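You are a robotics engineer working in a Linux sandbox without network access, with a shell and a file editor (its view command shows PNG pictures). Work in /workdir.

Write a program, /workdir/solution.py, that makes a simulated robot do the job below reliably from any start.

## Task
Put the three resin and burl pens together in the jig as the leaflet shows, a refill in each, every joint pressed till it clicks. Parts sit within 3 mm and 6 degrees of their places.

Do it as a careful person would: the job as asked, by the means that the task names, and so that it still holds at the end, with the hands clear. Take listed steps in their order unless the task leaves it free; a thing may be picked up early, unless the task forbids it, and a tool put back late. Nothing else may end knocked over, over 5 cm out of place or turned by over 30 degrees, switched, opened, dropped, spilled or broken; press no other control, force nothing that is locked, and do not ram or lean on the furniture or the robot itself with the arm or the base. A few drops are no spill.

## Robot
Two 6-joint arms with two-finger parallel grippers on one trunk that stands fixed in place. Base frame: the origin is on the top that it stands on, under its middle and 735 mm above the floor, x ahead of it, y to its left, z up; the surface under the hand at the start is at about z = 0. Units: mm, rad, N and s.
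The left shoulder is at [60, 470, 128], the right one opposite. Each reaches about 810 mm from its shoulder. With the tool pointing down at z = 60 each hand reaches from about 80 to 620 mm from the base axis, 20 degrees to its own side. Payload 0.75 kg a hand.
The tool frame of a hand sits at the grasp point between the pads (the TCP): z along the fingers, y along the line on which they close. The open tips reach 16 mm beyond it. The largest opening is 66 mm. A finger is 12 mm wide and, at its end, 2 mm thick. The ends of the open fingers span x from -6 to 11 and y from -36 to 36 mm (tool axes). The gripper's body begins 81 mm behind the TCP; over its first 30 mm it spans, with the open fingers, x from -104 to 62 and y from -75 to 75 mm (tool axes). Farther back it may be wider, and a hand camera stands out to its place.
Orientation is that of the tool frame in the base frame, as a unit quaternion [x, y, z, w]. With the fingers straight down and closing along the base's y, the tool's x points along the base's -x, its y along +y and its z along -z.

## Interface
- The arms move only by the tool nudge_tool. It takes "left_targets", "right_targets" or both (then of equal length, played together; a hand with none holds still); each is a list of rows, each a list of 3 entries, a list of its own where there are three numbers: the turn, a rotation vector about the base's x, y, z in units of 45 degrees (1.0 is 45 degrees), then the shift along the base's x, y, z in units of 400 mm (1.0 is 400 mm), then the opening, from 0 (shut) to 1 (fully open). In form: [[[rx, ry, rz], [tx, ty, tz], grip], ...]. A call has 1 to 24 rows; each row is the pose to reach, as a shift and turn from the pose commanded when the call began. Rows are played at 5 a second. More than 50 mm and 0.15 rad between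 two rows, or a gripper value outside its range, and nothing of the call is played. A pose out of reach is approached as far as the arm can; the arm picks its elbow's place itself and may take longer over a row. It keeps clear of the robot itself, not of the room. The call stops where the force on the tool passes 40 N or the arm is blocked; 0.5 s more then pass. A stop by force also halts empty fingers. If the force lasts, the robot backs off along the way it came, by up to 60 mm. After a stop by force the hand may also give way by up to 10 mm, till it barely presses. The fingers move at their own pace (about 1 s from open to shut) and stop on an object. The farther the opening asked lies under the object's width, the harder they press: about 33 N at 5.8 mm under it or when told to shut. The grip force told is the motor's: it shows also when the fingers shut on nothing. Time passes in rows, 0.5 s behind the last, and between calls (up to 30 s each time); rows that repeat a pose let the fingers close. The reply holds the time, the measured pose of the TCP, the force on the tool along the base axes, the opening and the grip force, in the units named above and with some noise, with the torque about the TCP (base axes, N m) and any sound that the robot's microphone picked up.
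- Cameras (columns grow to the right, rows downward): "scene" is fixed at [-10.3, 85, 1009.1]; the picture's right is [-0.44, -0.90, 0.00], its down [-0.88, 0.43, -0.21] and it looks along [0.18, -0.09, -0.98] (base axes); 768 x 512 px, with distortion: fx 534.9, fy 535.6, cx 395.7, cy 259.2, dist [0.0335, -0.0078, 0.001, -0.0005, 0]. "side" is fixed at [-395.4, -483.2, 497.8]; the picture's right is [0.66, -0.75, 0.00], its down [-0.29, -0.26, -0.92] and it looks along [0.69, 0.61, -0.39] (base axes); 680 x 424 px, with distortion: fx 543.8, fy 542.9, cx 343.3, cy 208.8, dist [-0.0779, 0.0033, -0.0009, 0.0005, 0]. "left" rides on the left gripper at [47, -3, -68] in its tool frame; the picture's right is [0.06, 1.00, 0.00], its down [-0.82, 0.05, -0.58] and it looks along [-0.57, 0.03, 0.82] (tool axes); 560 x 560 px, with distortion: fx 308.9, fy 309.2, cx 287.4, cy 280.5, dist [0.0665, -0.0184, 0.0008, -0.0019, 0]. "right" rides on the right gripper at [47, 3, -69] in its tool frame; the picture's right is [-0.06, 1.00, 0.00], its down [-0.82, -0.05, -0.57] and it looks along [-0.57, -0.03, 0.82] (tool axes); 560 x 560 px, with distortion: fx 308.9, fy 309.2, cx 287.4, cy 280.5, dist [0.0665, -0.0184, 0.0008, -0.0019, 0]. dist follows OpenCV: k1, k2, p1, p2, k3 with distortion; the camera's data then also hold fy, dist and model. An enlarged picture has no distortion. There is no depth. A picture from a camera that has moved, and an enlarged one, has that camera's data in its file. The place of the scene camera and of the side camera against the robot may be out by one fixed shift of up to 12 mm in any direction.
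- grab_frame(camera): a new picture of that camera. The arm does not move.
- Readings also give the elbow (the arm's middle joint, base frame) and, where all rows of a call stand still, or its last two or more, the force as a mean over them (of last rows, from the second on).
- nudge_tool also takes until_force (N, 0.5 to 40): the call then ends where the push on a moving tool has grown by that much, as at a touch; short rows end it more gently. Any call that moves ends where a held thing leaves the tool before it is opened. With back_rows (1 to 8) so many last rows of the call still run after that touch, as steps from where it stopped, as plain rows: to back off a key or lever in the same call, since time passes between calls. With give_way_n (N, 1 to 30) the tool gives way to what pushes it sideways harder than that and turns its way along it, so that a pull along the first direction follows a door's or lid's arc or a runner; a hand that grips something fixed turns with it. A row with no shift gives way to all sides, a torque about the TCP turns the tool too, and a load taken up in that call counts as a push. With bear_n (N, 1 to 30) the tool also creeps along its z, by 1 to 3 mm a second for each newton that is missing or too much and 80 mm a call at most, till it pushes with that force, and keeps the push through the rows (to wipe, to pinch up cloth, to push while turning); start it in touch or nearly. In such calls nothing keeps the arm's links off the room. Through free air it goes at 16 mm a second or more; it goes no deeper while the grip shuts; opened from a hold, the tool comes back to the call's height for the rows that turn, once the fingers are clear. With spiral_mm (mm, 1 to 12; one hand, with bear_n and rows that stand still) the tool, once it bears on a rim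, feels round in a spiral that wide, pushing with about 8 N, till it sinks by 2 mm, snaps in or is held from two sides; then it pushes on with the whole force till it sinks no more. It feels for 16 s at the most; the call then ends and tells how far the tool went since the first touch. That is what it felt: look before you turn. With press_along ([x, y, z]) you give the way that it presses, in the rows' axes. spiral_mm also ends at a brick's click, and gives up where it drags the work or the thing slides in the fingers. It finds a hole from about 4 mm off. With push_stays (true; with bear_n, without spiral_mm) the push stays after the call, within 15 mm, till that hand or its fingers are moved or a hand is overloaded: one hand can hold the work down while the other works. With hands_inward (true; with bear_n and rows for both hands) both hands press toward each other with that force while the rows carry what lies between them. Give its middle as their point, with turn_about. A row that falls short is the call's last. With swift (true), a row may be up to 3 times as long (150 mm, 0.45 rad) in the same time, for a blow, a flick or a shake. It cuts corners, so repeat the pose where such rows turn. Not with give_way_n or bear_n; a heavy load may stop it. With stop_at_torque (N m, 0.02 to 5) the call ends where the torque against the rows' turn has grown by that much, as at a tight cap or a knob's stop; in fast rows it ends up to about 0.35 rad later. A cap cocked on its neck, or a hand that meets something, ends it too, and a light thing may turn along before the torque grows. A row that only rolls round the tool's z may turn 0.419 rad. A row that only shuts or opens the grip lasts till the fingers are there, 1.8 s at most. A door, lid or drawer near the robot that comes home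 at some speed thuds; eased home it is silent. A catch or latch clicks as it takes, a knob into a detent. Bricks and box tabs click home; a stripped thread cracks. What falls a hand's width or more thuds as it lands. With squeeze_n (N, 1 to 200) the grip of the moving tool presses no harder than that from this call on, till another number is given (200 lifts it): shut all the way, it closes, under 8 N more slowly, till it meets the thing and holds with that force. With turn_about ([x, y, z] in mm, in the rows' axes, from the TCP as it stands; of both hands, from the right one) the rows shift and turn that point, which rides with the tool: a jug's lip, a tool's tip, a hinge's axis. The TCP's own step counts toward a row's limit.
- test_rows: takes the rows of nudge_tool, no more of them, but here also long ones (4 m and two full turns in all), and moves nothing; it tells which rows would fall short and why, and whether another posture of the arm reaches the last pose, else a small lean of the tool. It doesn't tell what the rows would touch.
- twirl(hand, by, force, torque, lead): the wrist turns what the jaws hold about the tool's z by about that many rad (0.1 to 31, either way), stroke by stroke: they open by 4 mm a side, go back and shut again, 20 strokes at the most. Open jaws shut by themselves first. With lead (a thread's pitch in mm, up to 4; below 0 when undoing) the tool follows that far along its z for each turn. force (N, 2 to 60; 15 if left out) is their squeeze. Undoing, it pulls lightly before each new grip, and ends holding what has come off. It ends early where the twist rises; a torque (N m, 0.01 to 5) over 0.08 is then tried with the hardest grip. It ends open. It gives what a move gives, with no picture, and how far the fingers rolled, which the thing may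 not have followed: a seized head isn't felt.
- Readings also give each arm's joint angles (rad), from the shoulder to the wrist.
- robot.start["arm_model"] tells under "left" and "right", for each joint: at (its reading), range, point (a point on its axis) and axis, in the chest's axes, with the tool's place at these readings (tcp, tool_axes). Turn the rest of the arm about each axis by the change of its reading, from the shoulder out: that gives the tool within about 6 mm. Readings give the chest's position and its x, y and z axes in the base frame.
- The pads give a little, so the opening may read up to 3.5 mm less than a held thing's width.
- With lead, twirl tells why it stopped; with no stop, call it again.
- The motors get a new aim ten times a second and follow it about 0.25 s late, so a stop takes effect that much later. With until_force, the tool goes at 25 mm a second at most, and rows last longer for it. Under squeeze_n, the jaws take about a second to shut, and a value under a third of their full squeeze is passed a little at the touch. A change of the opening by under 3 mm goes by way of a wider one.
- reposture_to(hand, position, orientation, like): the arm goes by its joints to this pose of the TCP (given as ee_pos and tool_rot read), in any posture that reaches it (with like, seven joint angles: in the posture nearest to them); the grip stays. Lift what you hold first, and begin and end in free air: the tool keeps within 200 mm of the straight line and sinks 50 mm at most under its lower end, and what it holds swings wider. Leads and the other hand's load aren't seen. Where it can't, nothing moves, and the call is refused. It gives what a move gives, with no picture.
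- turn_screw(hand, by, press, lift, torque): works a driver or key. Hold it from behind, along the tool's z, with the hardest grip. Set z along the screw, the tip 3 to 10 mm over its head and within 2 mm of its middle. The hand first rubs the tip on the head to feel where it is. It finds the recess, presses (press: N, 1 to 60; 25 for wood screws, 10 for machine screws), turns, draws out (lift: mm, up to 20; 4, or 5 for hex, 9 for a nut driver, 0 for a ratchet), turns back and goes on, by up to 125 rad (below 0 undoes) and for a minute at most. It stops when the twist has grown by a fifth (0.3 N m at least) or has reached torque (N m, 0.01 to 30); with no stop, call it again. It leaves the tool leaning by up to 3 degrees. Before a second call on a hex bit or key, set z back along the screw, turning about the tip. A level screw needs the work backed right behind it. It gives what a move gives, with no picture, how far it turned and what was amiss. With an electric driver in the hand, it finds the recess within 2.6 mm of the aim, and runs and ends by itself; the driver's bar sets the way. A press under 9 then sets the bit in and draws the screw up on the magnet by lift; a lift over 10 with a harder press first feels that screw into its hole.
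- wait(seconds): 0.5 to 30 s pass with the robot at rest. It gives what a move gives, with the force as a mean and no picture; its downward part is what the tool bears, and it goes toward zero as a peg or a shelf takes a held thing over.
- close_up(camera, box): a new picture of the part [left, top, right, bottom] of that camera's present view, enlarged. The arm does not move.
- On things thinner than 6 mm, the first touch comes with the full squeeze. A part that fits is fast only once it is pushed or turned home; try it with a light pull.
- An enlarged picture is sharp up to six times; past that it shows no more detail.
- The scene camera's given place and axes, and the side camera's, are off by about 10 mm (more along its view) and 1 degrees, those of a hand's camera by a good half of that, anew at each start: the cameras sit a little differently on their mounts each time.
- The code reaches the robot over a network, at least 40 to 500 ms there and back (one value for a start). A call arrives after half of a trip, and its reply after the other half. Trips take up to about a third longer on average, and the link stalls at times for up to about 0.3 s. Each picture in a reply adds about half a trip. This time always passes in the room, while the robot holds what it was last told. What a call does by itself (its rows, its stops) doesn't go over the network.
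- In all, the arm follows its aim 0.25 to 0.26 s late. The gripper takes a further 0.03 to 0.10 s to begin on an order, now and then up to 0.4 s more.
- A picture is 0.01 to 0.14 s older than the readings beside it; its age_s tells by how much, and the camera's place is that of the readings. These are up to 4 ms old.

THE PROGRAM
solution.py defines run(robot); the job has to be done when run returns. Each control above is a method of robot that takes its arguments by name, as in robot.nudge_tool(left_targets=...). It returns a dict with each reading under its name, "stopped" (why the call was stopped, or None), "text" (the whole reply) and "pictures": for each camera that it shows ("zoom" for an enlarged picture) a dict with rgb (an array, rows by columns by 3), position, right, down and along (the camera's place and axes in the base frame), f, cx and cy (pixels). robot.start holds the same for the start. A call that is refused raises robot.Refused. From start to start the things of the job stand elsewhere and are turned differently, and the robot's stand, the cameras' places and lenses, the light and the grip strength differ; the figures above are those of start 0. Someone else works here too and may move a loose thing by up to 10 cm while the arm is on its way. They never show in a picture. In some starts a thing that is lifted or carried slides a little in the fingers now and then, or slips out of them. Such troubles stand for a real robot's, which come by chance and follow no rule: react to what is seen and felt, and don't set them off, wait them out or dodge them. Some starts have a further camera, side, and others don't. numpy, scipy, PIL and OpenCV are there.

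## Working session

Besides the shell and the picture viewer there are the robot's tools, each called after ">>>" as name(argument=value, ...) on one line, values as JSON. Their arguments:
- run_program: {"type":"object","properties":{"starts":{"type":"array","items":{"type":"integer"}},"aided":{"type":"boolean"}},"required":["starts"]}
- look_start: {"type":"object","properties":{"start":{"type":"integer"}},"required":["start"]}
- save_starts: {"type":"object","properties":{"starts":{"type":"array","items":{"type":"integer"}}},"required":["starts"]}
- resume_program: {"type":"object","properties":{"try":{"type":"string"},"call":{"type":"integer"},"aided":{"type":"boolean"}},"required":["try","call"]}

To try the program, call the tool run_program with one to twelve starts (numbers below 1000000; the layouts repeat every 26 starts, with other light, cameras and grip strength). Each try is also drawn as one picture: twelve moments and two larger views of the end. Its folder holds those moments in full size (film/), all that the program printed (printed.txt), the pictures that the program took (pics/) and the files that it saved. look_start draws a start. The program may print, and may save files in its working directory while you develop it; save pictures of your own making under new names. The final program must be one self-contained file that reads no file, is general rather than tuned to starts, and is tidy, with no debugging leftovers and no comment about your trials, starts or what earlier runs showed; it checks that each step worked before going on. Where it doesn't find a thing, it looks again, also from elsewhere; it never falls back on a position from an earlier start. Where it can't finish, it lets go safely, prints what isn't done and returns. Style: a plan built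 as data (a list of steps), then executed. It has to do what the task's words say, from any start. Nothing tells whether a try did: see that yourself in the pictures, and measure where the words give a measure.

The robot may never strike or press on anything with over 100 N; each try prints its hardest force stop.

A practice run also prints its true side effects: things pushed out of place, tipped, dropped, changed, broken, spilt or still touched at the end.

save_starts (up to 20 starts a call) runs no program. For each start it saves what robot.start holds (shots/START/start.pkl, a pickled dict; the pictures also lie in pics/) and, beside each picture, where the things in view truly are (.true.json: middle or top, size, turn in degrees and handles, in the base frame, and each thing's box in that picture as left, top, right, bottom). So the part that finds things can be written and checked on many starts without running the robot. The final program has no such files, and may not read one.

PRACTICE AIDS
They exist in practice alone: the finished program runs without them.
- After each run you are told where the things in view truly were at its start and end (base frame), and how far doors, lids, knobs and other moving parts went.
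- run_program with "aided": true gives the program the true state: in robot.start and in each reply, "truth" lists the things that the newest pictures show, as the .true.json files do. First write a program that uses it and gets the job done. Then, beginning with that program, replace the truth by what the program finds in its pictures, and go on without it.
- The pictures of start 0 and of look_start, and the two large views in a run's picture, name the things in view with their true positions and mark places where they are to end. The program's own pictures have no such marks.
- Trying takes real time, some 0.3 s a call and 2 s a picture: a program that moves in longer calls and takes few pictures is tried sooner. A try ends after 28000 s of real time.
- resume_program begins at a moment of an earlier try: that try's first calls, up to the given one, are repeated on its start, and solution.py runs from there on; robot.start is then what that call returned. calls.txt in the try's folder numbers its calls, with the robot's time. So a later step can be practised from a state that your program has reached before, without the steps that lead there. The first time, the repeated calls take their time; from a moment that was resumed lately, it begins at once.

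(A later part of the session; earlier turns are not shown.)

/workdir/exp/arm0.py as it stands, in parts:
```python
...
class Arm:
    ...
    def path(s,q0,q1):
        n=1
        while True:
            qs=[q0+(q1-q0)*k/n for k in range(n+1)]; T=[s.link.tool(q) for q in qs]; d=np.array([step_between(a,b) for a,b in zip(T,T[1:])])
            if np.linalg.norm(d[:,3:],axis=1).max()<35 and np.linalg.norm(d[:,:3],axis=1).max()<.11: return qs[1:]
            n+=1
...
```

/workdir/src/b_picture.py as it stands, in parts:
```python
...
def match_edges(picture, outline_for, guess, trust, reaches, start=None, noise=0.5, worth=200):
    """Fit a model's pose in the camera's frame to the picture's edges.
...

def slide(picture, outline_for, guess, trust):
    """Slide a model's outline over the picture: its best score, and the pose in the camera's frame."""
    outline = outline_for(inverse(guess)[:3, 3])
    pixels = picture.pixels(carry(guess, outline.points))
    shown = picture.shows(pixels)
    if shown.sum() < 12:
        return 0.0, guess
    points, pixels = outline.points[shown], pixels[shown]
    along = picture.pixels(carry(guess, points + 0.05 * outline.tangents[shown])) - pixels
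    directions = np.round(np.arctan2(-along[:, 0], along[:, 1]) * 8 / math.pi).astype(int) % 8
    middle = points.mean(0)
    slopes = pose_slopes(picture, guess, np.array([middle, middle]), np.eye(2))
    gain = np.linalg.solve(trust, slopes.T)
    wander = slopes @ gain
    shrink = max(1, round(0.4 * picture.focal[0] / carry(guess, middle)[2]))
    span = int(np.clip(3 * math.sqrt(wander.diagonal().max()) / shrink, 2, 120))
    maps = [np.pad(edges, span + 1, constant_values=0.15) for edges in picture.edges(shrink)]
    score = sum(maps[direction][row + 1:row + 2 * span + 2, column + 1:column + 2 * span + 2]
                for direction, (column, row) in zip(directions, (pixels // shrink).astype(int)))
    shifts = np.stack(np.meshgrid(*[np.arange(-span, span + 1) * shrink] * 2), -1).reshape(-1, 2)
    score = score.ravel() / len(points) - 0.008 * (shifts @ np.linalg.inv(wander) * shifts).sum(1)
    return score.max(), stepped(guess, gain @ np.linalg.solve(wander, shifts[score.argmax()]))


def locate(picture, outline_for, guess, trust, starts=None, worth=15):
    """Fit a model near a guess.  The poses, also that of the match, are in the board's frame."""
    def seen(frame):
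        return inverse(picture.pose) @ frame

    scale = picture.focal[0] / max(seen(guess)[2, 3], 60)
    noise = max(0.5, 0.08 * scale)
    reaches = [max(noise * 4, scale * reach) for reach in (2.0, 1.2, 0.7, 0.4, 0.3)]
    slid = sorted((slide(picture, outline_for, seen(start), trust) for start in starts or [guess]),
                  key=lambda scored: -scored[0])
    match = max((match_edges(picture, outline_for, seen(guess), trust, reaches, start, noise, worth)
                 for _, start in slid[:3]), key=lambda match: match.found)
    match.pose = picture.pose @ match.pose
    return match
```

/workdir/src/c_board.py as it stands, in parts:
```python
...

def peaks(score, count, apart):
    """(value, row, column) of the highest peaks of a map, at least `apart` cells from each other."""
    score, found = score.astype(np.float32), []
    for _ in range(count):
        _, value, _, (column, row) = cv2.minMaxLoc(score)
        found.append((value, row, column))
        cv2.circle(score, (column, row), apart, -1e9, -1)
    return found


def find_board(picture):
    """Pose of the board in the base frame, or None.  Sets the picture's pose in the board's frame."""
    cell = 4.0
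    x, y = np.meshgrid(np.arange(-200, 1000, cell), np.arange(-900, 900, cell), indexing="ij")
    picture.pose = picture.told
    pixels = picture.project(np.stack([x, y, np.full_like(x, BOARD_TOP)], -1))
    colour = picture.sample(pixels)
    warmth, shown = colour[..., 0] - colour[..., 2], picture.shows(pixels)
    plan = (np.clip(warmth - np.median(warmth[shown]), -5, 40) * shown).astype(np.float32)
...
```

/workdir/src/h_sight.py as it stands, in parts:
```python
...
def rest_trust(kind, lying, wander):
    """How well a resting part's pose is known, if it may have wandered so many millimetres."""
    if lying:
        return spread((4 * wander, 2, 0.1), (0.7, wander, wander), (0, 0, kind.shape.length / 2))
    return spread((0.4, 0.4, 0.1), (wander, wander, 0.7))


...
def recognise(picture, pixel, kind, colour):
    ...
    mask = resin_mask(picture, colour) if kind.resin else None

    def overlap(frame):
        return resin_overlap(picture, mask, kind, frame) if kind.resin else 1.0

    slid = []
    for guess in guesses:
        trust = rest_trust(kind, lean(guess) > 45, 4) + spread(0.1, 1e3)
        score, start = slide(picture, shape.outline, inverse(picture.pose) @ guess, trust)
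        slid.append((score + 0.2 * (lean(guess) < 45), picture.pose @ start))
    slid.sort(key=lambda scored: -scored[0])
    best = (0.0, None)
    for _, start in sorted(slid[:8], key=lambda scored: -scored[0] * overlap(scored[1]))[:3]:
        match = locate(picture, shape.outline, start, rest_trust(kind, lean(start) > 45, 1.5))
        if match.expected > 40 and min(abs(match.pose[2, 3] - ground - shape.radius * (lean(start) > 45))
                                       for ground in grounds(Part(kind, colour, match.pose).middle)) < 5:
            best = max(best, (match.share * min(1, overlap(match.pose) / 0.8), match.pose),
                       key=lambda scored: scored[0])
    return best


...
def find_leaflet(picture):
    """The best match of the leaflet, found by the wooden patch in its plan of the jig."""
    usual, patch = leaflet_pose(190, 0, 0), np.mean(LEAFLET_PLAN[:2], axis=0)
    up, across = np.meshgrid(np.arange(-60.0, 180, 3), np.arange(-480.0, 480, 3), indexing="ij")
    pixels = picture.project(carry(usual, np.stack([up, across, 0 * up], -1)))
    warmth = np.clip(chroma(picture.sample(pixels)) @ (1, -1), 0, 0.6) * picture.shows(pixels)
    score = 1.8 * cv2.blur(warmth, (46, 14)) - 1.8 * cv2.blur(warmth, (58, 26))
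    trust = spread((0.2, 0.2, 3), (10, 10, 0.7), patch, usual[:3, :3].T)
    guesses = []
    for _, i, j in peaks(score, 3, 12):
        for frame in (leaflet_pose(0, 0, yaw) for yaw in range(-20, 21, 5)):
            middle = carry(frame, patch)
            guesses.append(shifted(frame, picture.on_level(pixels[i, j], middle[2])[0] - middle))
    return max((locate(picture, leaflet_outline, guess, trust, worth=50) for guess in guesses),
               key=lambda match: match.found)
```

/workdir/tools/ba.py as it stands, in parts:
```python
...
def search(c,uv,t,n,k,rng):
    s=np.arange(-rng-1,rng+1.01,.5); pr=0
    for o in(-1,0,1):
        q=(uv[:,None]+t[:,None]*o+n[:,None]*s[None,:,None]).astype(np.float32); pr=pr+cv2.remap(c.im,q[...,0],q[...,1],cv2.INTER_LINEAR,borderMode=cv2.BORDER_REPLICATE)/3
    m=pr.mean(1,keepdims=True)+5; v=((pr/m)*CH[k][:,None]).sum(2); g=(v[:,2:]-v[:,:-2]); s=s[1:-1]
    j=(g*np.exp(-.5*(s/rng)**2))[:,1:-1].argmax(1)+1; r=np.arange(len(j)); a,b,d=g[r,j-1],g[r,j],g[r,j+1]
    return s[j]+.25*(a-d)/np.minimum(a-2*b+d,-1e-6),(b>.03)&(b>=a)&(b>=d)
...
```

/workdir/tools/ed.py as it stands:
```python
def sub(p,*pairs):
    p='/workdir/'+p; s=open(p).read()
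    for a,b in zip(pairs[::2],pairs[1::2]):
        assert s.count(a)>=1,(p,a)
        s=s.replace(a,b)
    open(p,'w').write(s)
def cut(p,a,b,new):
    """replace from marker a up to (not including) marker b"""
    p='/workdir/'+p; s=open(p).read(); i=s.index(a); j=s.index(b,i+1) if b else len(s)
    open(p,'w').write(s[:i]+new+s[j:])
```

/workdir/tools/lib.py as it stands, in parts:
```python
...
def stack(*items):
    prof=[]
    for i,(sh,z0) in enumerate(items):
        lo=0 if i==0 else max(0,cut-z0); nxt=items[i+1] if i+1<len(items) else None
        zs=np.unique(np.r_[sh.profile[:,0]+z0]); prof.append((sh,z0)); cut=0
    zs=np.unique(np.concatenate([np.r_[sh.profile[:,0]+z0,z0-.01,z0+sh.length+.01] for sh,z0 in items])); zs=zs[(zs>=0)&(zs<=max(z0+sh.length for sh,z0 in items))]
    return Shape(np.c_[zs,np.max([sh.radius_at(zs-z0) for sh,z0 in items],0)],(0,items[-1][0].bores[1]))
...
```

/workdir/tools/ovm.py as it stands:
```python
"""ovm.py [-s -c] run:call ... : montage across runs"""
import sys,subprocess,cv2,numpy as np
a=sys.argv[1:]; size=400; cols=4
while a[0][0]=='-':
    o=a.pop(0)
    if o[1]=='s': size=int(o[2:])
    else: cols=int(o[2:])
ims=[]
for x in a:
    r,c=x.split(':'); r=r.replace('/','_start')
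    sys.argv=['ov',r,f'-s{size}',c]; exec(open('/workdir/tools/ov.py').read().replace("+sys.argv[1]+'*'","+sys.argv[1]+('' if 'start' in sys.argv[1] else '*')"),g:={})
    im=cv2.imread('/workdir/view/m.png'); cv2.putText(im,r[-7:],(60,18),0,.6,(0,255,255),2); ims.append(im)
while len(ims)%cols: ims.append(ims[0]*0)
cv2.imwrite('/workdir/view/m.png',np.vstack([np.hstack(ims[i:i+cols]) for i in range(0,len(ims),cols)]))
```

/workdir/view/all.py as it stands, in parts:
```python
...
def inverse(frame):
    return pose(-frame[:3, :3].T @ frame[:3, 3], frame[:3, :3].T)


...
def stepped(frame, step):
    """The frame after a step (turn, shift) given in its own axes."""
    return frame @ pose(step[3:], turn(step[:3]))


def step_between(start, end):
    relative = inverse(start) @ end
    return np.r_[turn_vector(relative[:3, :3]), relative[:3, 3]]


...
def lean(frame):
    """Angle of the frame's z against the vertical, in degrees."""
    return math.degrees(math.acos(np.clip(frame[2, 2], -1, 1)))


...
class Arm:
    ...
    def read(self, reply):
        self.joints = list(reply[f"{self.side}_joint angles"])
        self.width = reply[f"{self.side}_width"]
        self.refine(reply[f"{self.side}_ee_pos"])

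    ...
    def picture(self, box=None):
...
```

View /workdir/view/m.png

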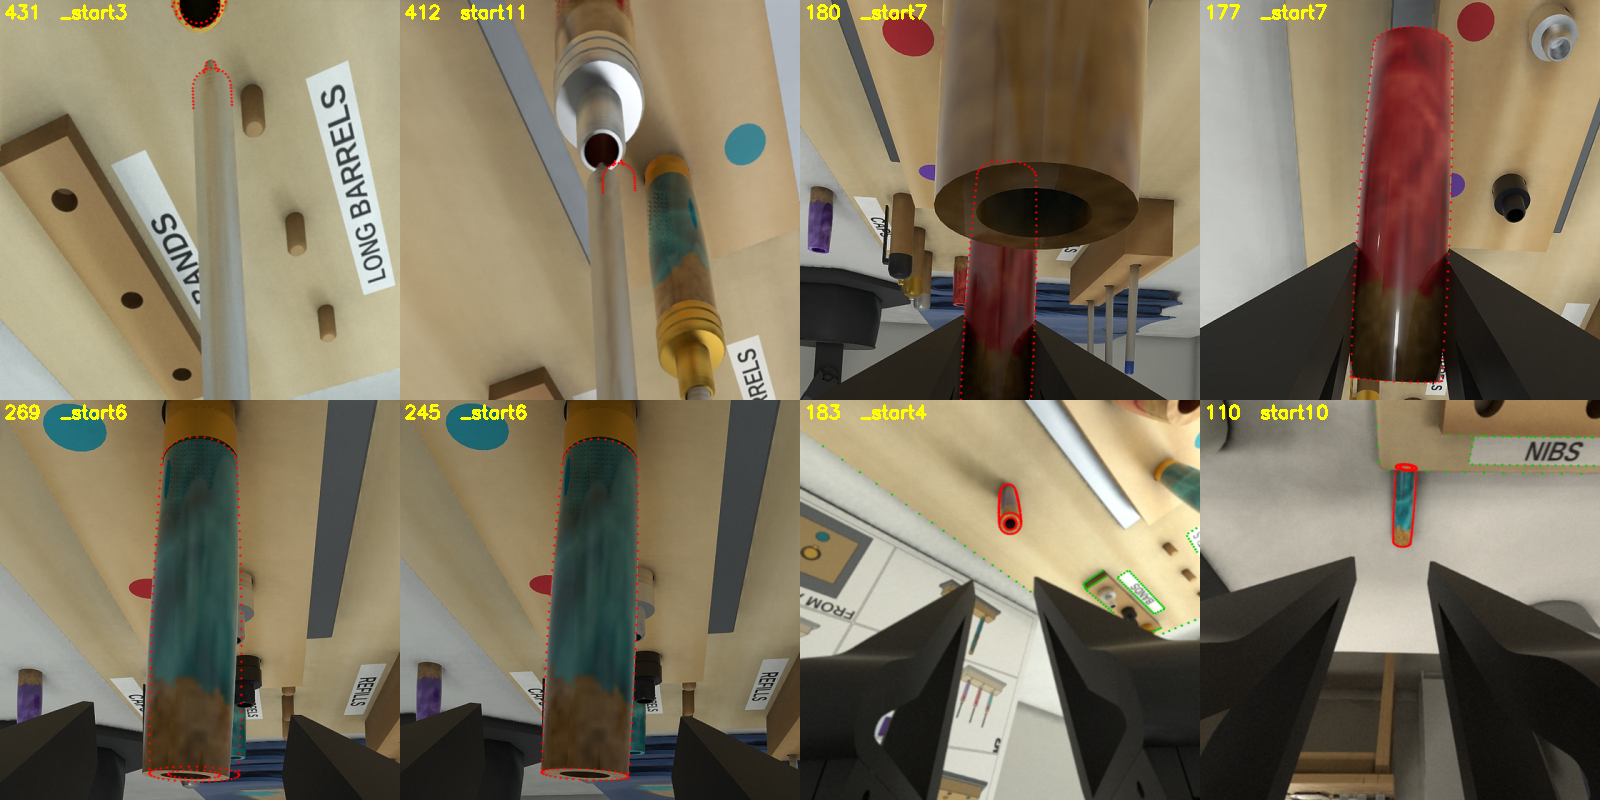

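```bash
cd /workdir && python3 tools/ovm.py -s400 -c4 040/1:357 040/1:360 040/1:365 040/1:410 040/8:335 040/8:338 040/8:341 040/1:350; grep -n "refill" runs/040_start{2,3,5,9,11,12}/out.txt | grep -v "checkp" | cut -c1-170 | grep -v "moved" | head -70
```

```text
runs/040_start2/out.txt:26:   colours {('nib', 160.0): array([147., 111.,  39.], dtype=float32), ('nib', 212.0): array([152., 149., 144.], dtype=float32), ('nib', 264.0):
runs/040_start2/out.txt:344:   take teal refill right (70, 12, 0) roll 45 cost 0.51
runs/040_start2/out.txt:353:   fit 334 held teal refill 75/100 [ 33.8  12.4 217. ] axis [-0.2 -0.3] change [-0.  -0.2  0. ] [0.1 0.1 0.5]
runs/040_start2/out.txt:357:   fit 337 held teal refill 15/32 [-19.   61.7 170.3] axis [-0.2 -0.3] change [0. 0. 0.] [0.  0.1 0.1]
runs/040_start2/out.txt:365:   fit 343 held teal refill 19/32 [-22.1  57.1 150.2] axis [1.7 1.7] change [0.5 1.8 0. ] [-2.4  0.7 -0.2]
runs/040_start2/out.txt:378:   fit 354 held teal refill 22/32 [-22.2  56.8 149.9] axis [2.  2.2] change [0.3 2.5 0. ] [-3.2  0.4 -0.2]
runs/040_start2/out.txt:388:   fit 362 held teal refill 18/32 [-22.4  56.8 150. ] axis [1.9 2.7] change [-0.   2.8  0. ] [-3.6 -0.  -0.3]
runs/040_start2/out.txt:403:   fit 375 held teal refill 19/32 [-22.4  56.5 150.1] axis [1.9 2.5] change [0.4 2.9 0. ] [-3.8  0.6 -0.3]
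runs/040_start2/out.txt:418:TROUBLE teal refill it is not in its pen
runs/040_start3/out.txt:26:   colours {('nib', 160.0): array([138., 103.,  39.], dtype=float32), ('nib', 212.0): array([149., 144., 140.], dtype=float32), ('nib', 264.0):
runs/040_start3/out.txt:452:   take teal refill right (70, 36, 0) roll 15 cost 1.73
runs/040_start3/out.txt:462:   fit 428 held teal refill 82/107 [ 15.4 -28.9 210.2] axis [ 4.  10.6] change [-0.  -0.4  0. ] [-0.4  0.1 -0.3]
runs/040_start3/out.txt:466:   fit 431 held teal refill 24/35 [-20.5  62.3 159.7] axis [0.1 0.4] change [0.  0.3 0. ] [-0.3  0.   0.4]
runs/040_start3/out.txt:469:TROUBLE teal refill its pen is not as it was
runs/040_start5/out.txt:69:   colours {('nib', 160.0): array([151., 108.,  37.], dtype=float32), ('nib', 212.0): array([148., 138., 130.], dtype=float32), ('nib', 264.0):
runs/040_start5/out.txt:459:   take teal refill right (70, 36, 0) roll 30 cost 1.72
runs/040_start5/out.txt:470:   fit 431 held teal refill 81/105 [ 26.1 -24.8 208.3] axis [ 3.8 10.4] change [-0.3 -0.5 -0. ] [-0.1 -0.3 -0.7]
runs/040_start5/out.txt:474:   fit 434 held teal refill 23/34 [-20.2  65.3 154.8] axis [0.4 0.5] change [ 0.   0.3 -0. ] [-0.4  0.   0.5]
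runs/040_start5/out.txt:484:   fit 441 held teal refill 20/34 [-20.1  61.1 148.3] axis [1.3 1.5] change [0.1 0.1 0. ] [-0.1  0.1  0. ]
runs/040_start5/out.txt:493:   fit 448 held teal refill 17/34 [-19.6  61.5 149.3] axis [0.1 0.2] change [-0. -0.  0.] [ 0.  -0.   0.1]
runs/040_start5/out.txt:504:   refill at [ 0.  -0.1  0.9]
runs/040_start5/out.txt:506:   take red refill right (70, 24, 0) roll 30 cost 1.02
runs/040_start5/out.txt:516:   fit 472 held red refill 69/102 [-83.5 -17.5 218.5] axis [3.4 9.9] change [-0.1 -1.   0. ] [0.  0.  0.6]
runs/040_start5/out.txt:520:   fit 475 held red refill 21/33 [-18.1   1.6 163.9] axis [ 0.3 -0.2] change [ 0.   0.3 -0. ] [-0.3  0.1  0.5]
runs/040_start5/out.txt:528:   fit 481 held red refill 20/33 [-19.5  -1.8 149.8] axis [0.3 0.1] change [ 0.1  0.1 -0. ] [-0.1  0.1  0. ]
runs/040_start5/out.txt:541:   refill at [-0.1 -0.1  1.5]
runs/040_start5/out.txt:543:   take purple refill right (70, 0, 0) roll 30 cost 0.33
runs/040_start5/out.txt:552:   fit 506 held purple refill 59/72 [  43.1 -107.1  216.7] axis [ -6.  -10.3] change [-0.1 -0.1 -0. ] [0.1 0.2 0.4]
runs/040_start5/out.txt:556:   fit 509 held purple refill 17/27 [-24.6 -68.7 171.7] axis [3.4 2.5] change [ 1.7  4.  -0. ] [-5.2  2.6 -0.7]
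runs/040_start5/out.txt:561:   fit 512 held purple refill 15/27 [-21.4 -64.9 150.7] axis [1.5 1.6] change [0.4 1.9 0. ] [-2.5  0.6 -0. ]
runs/040_start5/out.txt:569:   fit 518 held purple refill 17/29 [-21.7 -64.7 149.7] axis [1.6 1.9] change [0.5 2.3 0. ] [-3.   0.7 -0.1]
runs/040_start5/out.txt:577:   fit 524 held purple refill 14/29 [-21.5 -64.8 148.4] axis [1.5 1.9] change [0.3 2.1 0. ] [-2.8  0.5 -0.1]
runs/040_start5/out.txt:578:TROUBLE purple refill it slid in the fingers
runs/040_start9/out.txt:26:   colours {('nib', 160.0): array([141., 107.,  41.], dtype=float32), ('nib', 212.0): array([160., 158., 158.], dtype=float32), ('nib', 264.0):
runs/040_start9/out.txt:349:   take teal refill right (70, 0, 0) roll 30 cost 0.01
runs/040_start9/out.txt:358:   fit 326 held teal refill 60/83 [ 38.1  23.2 213.1] axis [ -6.1 -10.1] change [-0.2  0.1 -0. ] [-1.2  0.   1.1]
runs/040_start9/out.txt:362:   fit 329 held teal refill 19/26 [-24.1  54.9 169.9] axis [2.5 4.2] change [ 0.1  4.8 -0. ] [-6.1  0.2 -0.5]
runs/040_start9/out.txt:368:   fit 333 held teal refill 16/28 [-21.6  58.2 150.8] axis [1.5 2.5] change [-0.2  2.7  0. ] [-3.5 -0.2 -0.1]
runs/040_start9/out.txt:381:   fit 344 held teal refill 18/28 [-21.7  58.1 149.8] axis [1.6 2.4] change [ 0.2  2.2 -0. ] [-2.8  0.3 -0. ]
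runs/040_start9/out.txt:386:   fit 347 held teal refill 18/28 [-21.8  57.9 150.3] axis [1.6 2.5] change [-0.1  2.5  0. ] [-3.2 -0.1 -0.1]
runs/040_start9/out.txt:391:   fit 350 held teal refill 20/32 [-22.   57.5 150.4] axis [2.3 2.9] change [ 0.5  3.4 -0. ] [-4.4  0.8 -0.1]
runs/040_start9/out.txt:412:TROUBLE teal refill it is not in its pen
runs/040_start11/out.txt:28:   colours {('nib', 160.0): array([149., 109.,  41.], dtype=float32), ('nib', 212.0): array([159., 157., 155.], dtype=float32), ('nib', 264.0)
runs/040_start11/out.txt:385:   take teal refill right (70, 36, 0) roll 15 cost 1.73
runs/040_start11/out.txt:395:   fit 370 held teal refill 82/106 [ 18.4 -18.4 205.3] axis [ 4. 11.] change [0.  0.1 0. ] [-2.3  0.  -0.9]
runs/040_start11/out.txt:399:   fit 373 held teal refill 22/35 [-20.   62.9 156.8] axis [0.2 0.2] change [-0.   0.3 -0. ] [-0.3 -0.   0.4]
runs/040_start11/out.txt:403:   fit 375 held teal refill 17/35 [-20.   62.2 150.7] axis [0.2 0.3] change [-0.   0.1 -0. ] [-0.1 -0.   0. ]
runs/040_start11/out.txt:410:   fit 379 held teal refill 18/35 [-19.6  61.3 150.9] axis [0.  0.5] change [0.  0.1 0. ] [-0.1 -0.   0.1]
runs/040_start11/out.txt:425:   refill at [-0.2 -0.   1. ]
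runs/040_start11/out.txt:427:   take red refill right (70, 24, 0) roll 45 cost 1.02
runs/040_start11/out.txt:437:   fit 407 held red refill 74/107 [-95.3 -12.5 217.5] axis [ 3.7 10.4] change [ 0.1 -0.5 -0. ] [-0.1  0.1  0.5]
runs/040_start11/out.txt:441:   fit 410 held red refill 24/33 [-18.5  -2.2 164.6] axis [-0.1  0.4] change [-0.1  0.3  0. ] [-0.4 -0.1  0.5]
runs/040_start11/out.txt:445:   fit 412 held red refill 10/33 [-22.   -0.4 149.3] axis [2.  0.1] change [ 1.8  0.5 -0. ] [-0.6  2.8 -0.1]
runs/040_start11/out.txt:446:TROUBLE red refill it slid in the fingers
runs/040_start12/out.txt:26:   colours {('nib', 160.0): array([141., 107.,  39.], dtype=float32), ('nib', 212.0): array([148., 146., 143.], dtype=float32), ('nib', 264.0)
runs/040_start12/out.txt:390:   take teal refill right (70, 36, 0) roll 15 cost 1.72
runs/040_start12/out.txt:399:   fit 359 held teal refill 81/113 [ 23.3 -20.5 212.3] axis [ 4.9 13. ] change [0.2 1.7 0. ] [-2.   0.3 -0.1]
runs/040_start12/out.txt:403:   fit 362 held teal refill 22/43 [-18.5  63.4 151.9] axis [-0.   0.6] change [-0.  -0.1 -0. ] [ 0.1 -0.   0.2]
runs/040_start12/out.txt:414:   fit 370 held teal refill 24/43 [-19.   60.5 148.3] axis [0.4 1. ] change [-0.   0.1  0. ] [-0.1 -0.   0. ]
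runs/040_start12/out.txt:424:   refill at [-0.1 -0.   0.7]
runs/040_start12/out.txt:426:   take red refill right (70, 24, 0) roll 45 cost 1.02
runs/040_start12/out.txt:435:   fit 392 held red refill 83/107 [-81.6 -31.1 219.8] axis [ 1.2 12.8] change [0.3 0.8 0. ] [-1.8  0.4 -0.6]
runs/040_start12/out.txt:439:   fit 395 held red refill 15/35 [-18.9   0.1 160.8] axis [0.1 0.3] change [ 0.   0.2 -0. ] [-0.2  0.   0.1]
runs/040_start12/out.txt:443:   fit 397 held red refill 20/35 [-19.1  -0.6 151.1] axis [0.2 0.1] change [-0.  0. -0.] [ 0.  -0.   0.1]
runs/040_start12/out.txt:454:   refill at [ 0.2 -0.1  0.8]
runs/040_start12/out.txt:456:   take purple refill right (70, 0, 0) roll 30 cost 0.33
runs/040_start12/out.txt:465:   fit 420 held purple refill 67/85 [  38.9 -100.4  220. ] axis [ -6.2 -10.6] change [-0.  -0.5 -0. ] [-0.2  0.   0.6]
runs/040_start12/out.txt:469:   fit 423 held purple refill 26/26 [-18.5 -62.8 171.1] axis [-0.2 -0.1] change [ 0.   0.1 -0. ] [-0.1  0.   0.4]
runs/040_start12/out.txt:474:   fit 426 held purple refill 20/26 [-20.  -65.4 150.4] axis [1.5 2.2] change [ 0.2  2.5 -0. ] [-3.3  0.3 -0.1]
runs/040_start12/out.txt:480:   fit 430 held purple refill 18/28 [-20.6 -65.3 150.5] axis [1.9 1.8] change [ 0.7  2.  -0. ] [-2.6  1.1 -0. ]
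```

View /workdir/view/m.png

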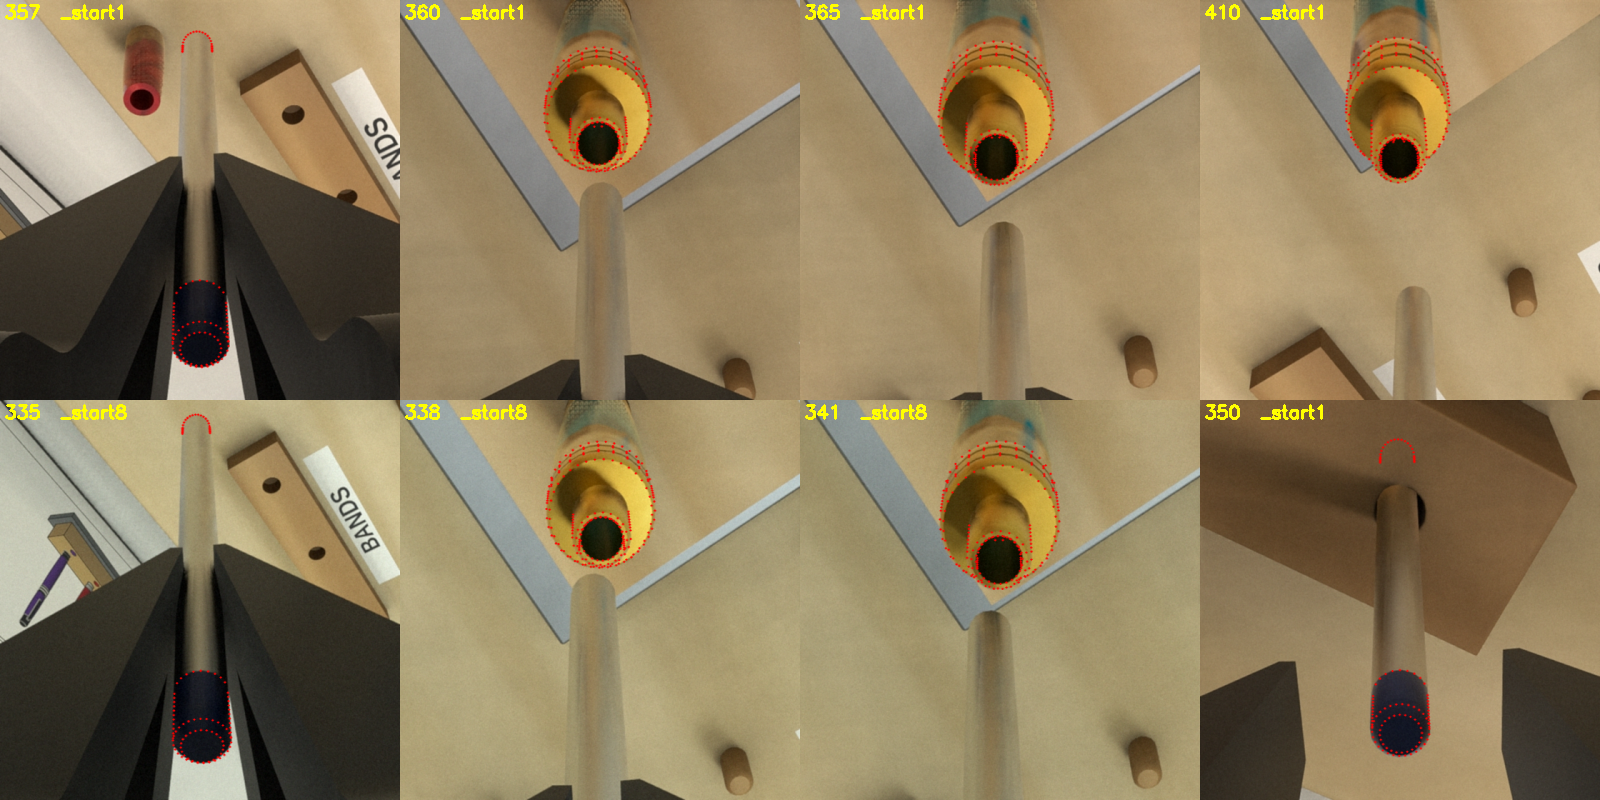

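```bash
cd /workdir && cp -r src src_040 && python3 - <<'EOF'
import sys; sys.path.insert(0,'tools')
from ed import *
B='src/b_picture.py'
sub(B,'''def slide(picture, outline_for, guess, trust):
    """Slide a model's outline over the picture: its best score, and the pose in the camera's frame."""''',
'''def peaks(score, count, apart):
    """(value, row, column) of the highest peaks of a map, at least `apart` cells from each other."""
    score, found = score.astype(np.float32), []
    for _ in range(count):
        _, value, _, (column, row) = cv2.minMaxLoc(score)
        found.append((value, row, column))
        cv2.circle(score, (column, row), apart, -1e9, -1)
    return found


def slide(picture, outline_for, guess, trust, count=1):
    """Slide a model's outline over the picture: the best scores, each with its pose in the camera's frame."""''',
'''        return 0.0, guess
''','''        return [(0.0, guess)]
''',
'''    shifts = np.stack(np.meshgrid(*[np.arange(-span, span + 1) * shrink] * 2), -1).reshape(-1, 2)
    score = score.ravel() / len(points) - 0.008 * (shifts @ np.linalg.inv(wander) * shifts).sum(1)
    return score.max(), stepped(guess, gain @ np.linalg.solve(wander, shifts[score.argmax()]))
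''','''    shifts = np.stack(np.meshgrid(*[np.arange(-span, span + 1) * shrink] * 2), -1)
    score = score / len(points) - 0.008 * (shifts @ np.linalg.inv(wander) * shifts).sum(-1)
    return [(value, stepped(guess, gain @ np.linalg.solve(wander, shifts[row, column])))
            for value, row, column in peaks(score, count, 3) if value > -1]
''')
s=open(B).read()
s=s[:s.index('def locate(')]+'''def locate(picture, outline_for, guess, trust, starts=None, worth=15, tries=3):
    """Fit a model near a guess.  The poses, also that of the match, are in the board's frame."""
    def seen(frame):
        return inverse(picture.pose) @ frame

    def merit(match):
        step = step_between(seen(guess), match.pose)
        return match.found / most - 0.006 * step @ trust @ step

    scale = picture.focal[0] / max(seen(guess)[2, 3], 60)
    noise = max(0.5, 0.08 * scale)
    reaches = [max(noise * 4, scale * reach) for reach in (2.0, 1.2, 0.7, 0.4, 0.3)]
    slid = sorted((scored for start in starts or [guess]
                   for scored in slide(picture, outline_for, seen(start), trust, 1 if starts else tries)),
                  key=lambda scored: -scored[0])
    matches = [match_edges(picture, outline_for, seen(guess), trust, reaches[first:], start, noise, worth)
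               for first, start in [(2, None)] + [(0, start) for _, start in slid[:tries]]]
    most = max(1, *(match.expected for match in matches))
    match = max(matches, key=merit)
    match.pose = picture.pose @ match.pose
    return match


def relocate(picture, outline_for, guess, trust_for, wander):
    """Fit a model that may have wandered so many millimetres, or farther if that fits clearly better."""
    near = locate(picture, outline_for, guess, trust_for(wander))
    if near.share > 0.8:
        return near
    far = locate(picture, outline_for, guess, trust_for(2 + 2 * wander))
    return far if far.found > near.found + max(8, 0.15 * near.expected) else near


'''
open(B,'w').write(s)
cut('src/c_board.py','def peaks(','def find_board(','')
sub('src/h_sight.py','''        score, start = slide(picture, shape.outline, inverse(picture.pose) @ guess, trust)
''','''        score, start = slide(picture, shape.outline, inverse(picture.pose) @ guess, trust)[0]
''','rest_trust(kind, lean(start) > 45, 1.5))','rest_trust(kind, lean(start) > 45, 1.5), tries=1)',
'guess, trust, worth=50) for guess in guesses)','guess, trust, worth=50, tries=1) for guess in guesses)')
EOF
cat tools/ed.py tools/mk.py; grep -n "def peaks\|def find_board" src/*.py; grep -h "held .* change" runs/040_start*/out.txt | grep -v refill | awk '{print}' | python3 -c "
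import sys,re,numpy as np
for l in sys.stdin:
    m=re.search(r'change \[(.*?)\] \[(.*?)\]',l); a=np.array(m[1].split(),float); b=np.array(m[2].split(),float)
    if np.abs(a).max()>2.5 or np.abs(b).max()>2.2: print(l.rstrip()[:150])
"; grep -h "heard\|stopped\|! call" runs/040_start*/out.txt | sed 's/call [0-9]*//' | sort | uniq -c | sort -rn | head
```

```text
def sub(p,*pairs):
    p='/workdir/'+p; s=open(p).read()
    for a,b in zip(pairs[::2],pairs[1::2]):
        assert s.count(a)>=1,(p,a)
        s=s.replace(a,b)
    open(p,'w').write(s)
def cut(p,a,b,new):
    """replace from marker a up to (not including) marker b"""
    p='/workdir/'+p; s=open(p).read(); i=s.index(a); j=s.index(b,i+1) if b else len(s)
    open(p,'w').write(s[:i]+new+s[j:])
"""mk.py [--final] [exp_file] [state.pkl]: build solution.py."""
import sys,glob,base64,re,zlib
args=sys.argv[1:]; src=''.join(open(f).read() for f in sorted(glob.glob('/workdir/src/*.py')))
if '--final' in args:
    src=''.join(l for l in src.splitlines(True) if not l.rstrip().endswith('# DEV')); src=re.sub(r'\n{4,}','\n\n\n',src)
else:
    for a in args:
        if a.endswith('.pkl'): src+='\nimport base64,zlib,pickle\nSTATE=pickle.loads(zlib.decompress(base64.b64decode(%r)))\nFIRST=%d\n'%(base64.b64encode(zlib.compress(open(a,'rb').read())).decode(),int(a[-8:-4]))
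    for a in args:
        if a.endswith('.py'): src+='\n'+open(a).read()
    src+=open('/workdir/tools/dev.py').read()
    if any(a.endswith('.pkl') for a in args): src+='CALLS[0]=FIRST\n'
open('/workdir/solution.py','w').write(src)
src/b_picture.py:172:def peaks(score, count, apart):
src/c_board.py:109:def find_board(picture):
   fit 259 held gold band 114/143 [ 27.4  31.3 184.4] axis [ 5.8 10.2] change [-0.1 -0.9 -0. ] [ 1.1 -0.1 -2.6]
   fit 164 held red long barrel 46/59 [-15.7  -2.8  80.7] axis [-3.7  2.1] change [ 0.  -4.2  0. ] [ 3.5  0.  -0.7]
   fit 301 held black band 101/136 [  11.4 -116.1  202.9] axis [13.4 11.3] change [ 0.1 -7.   0. ] [3.  0.1 0.9]
     52    !  ['heard: snap'] None
```

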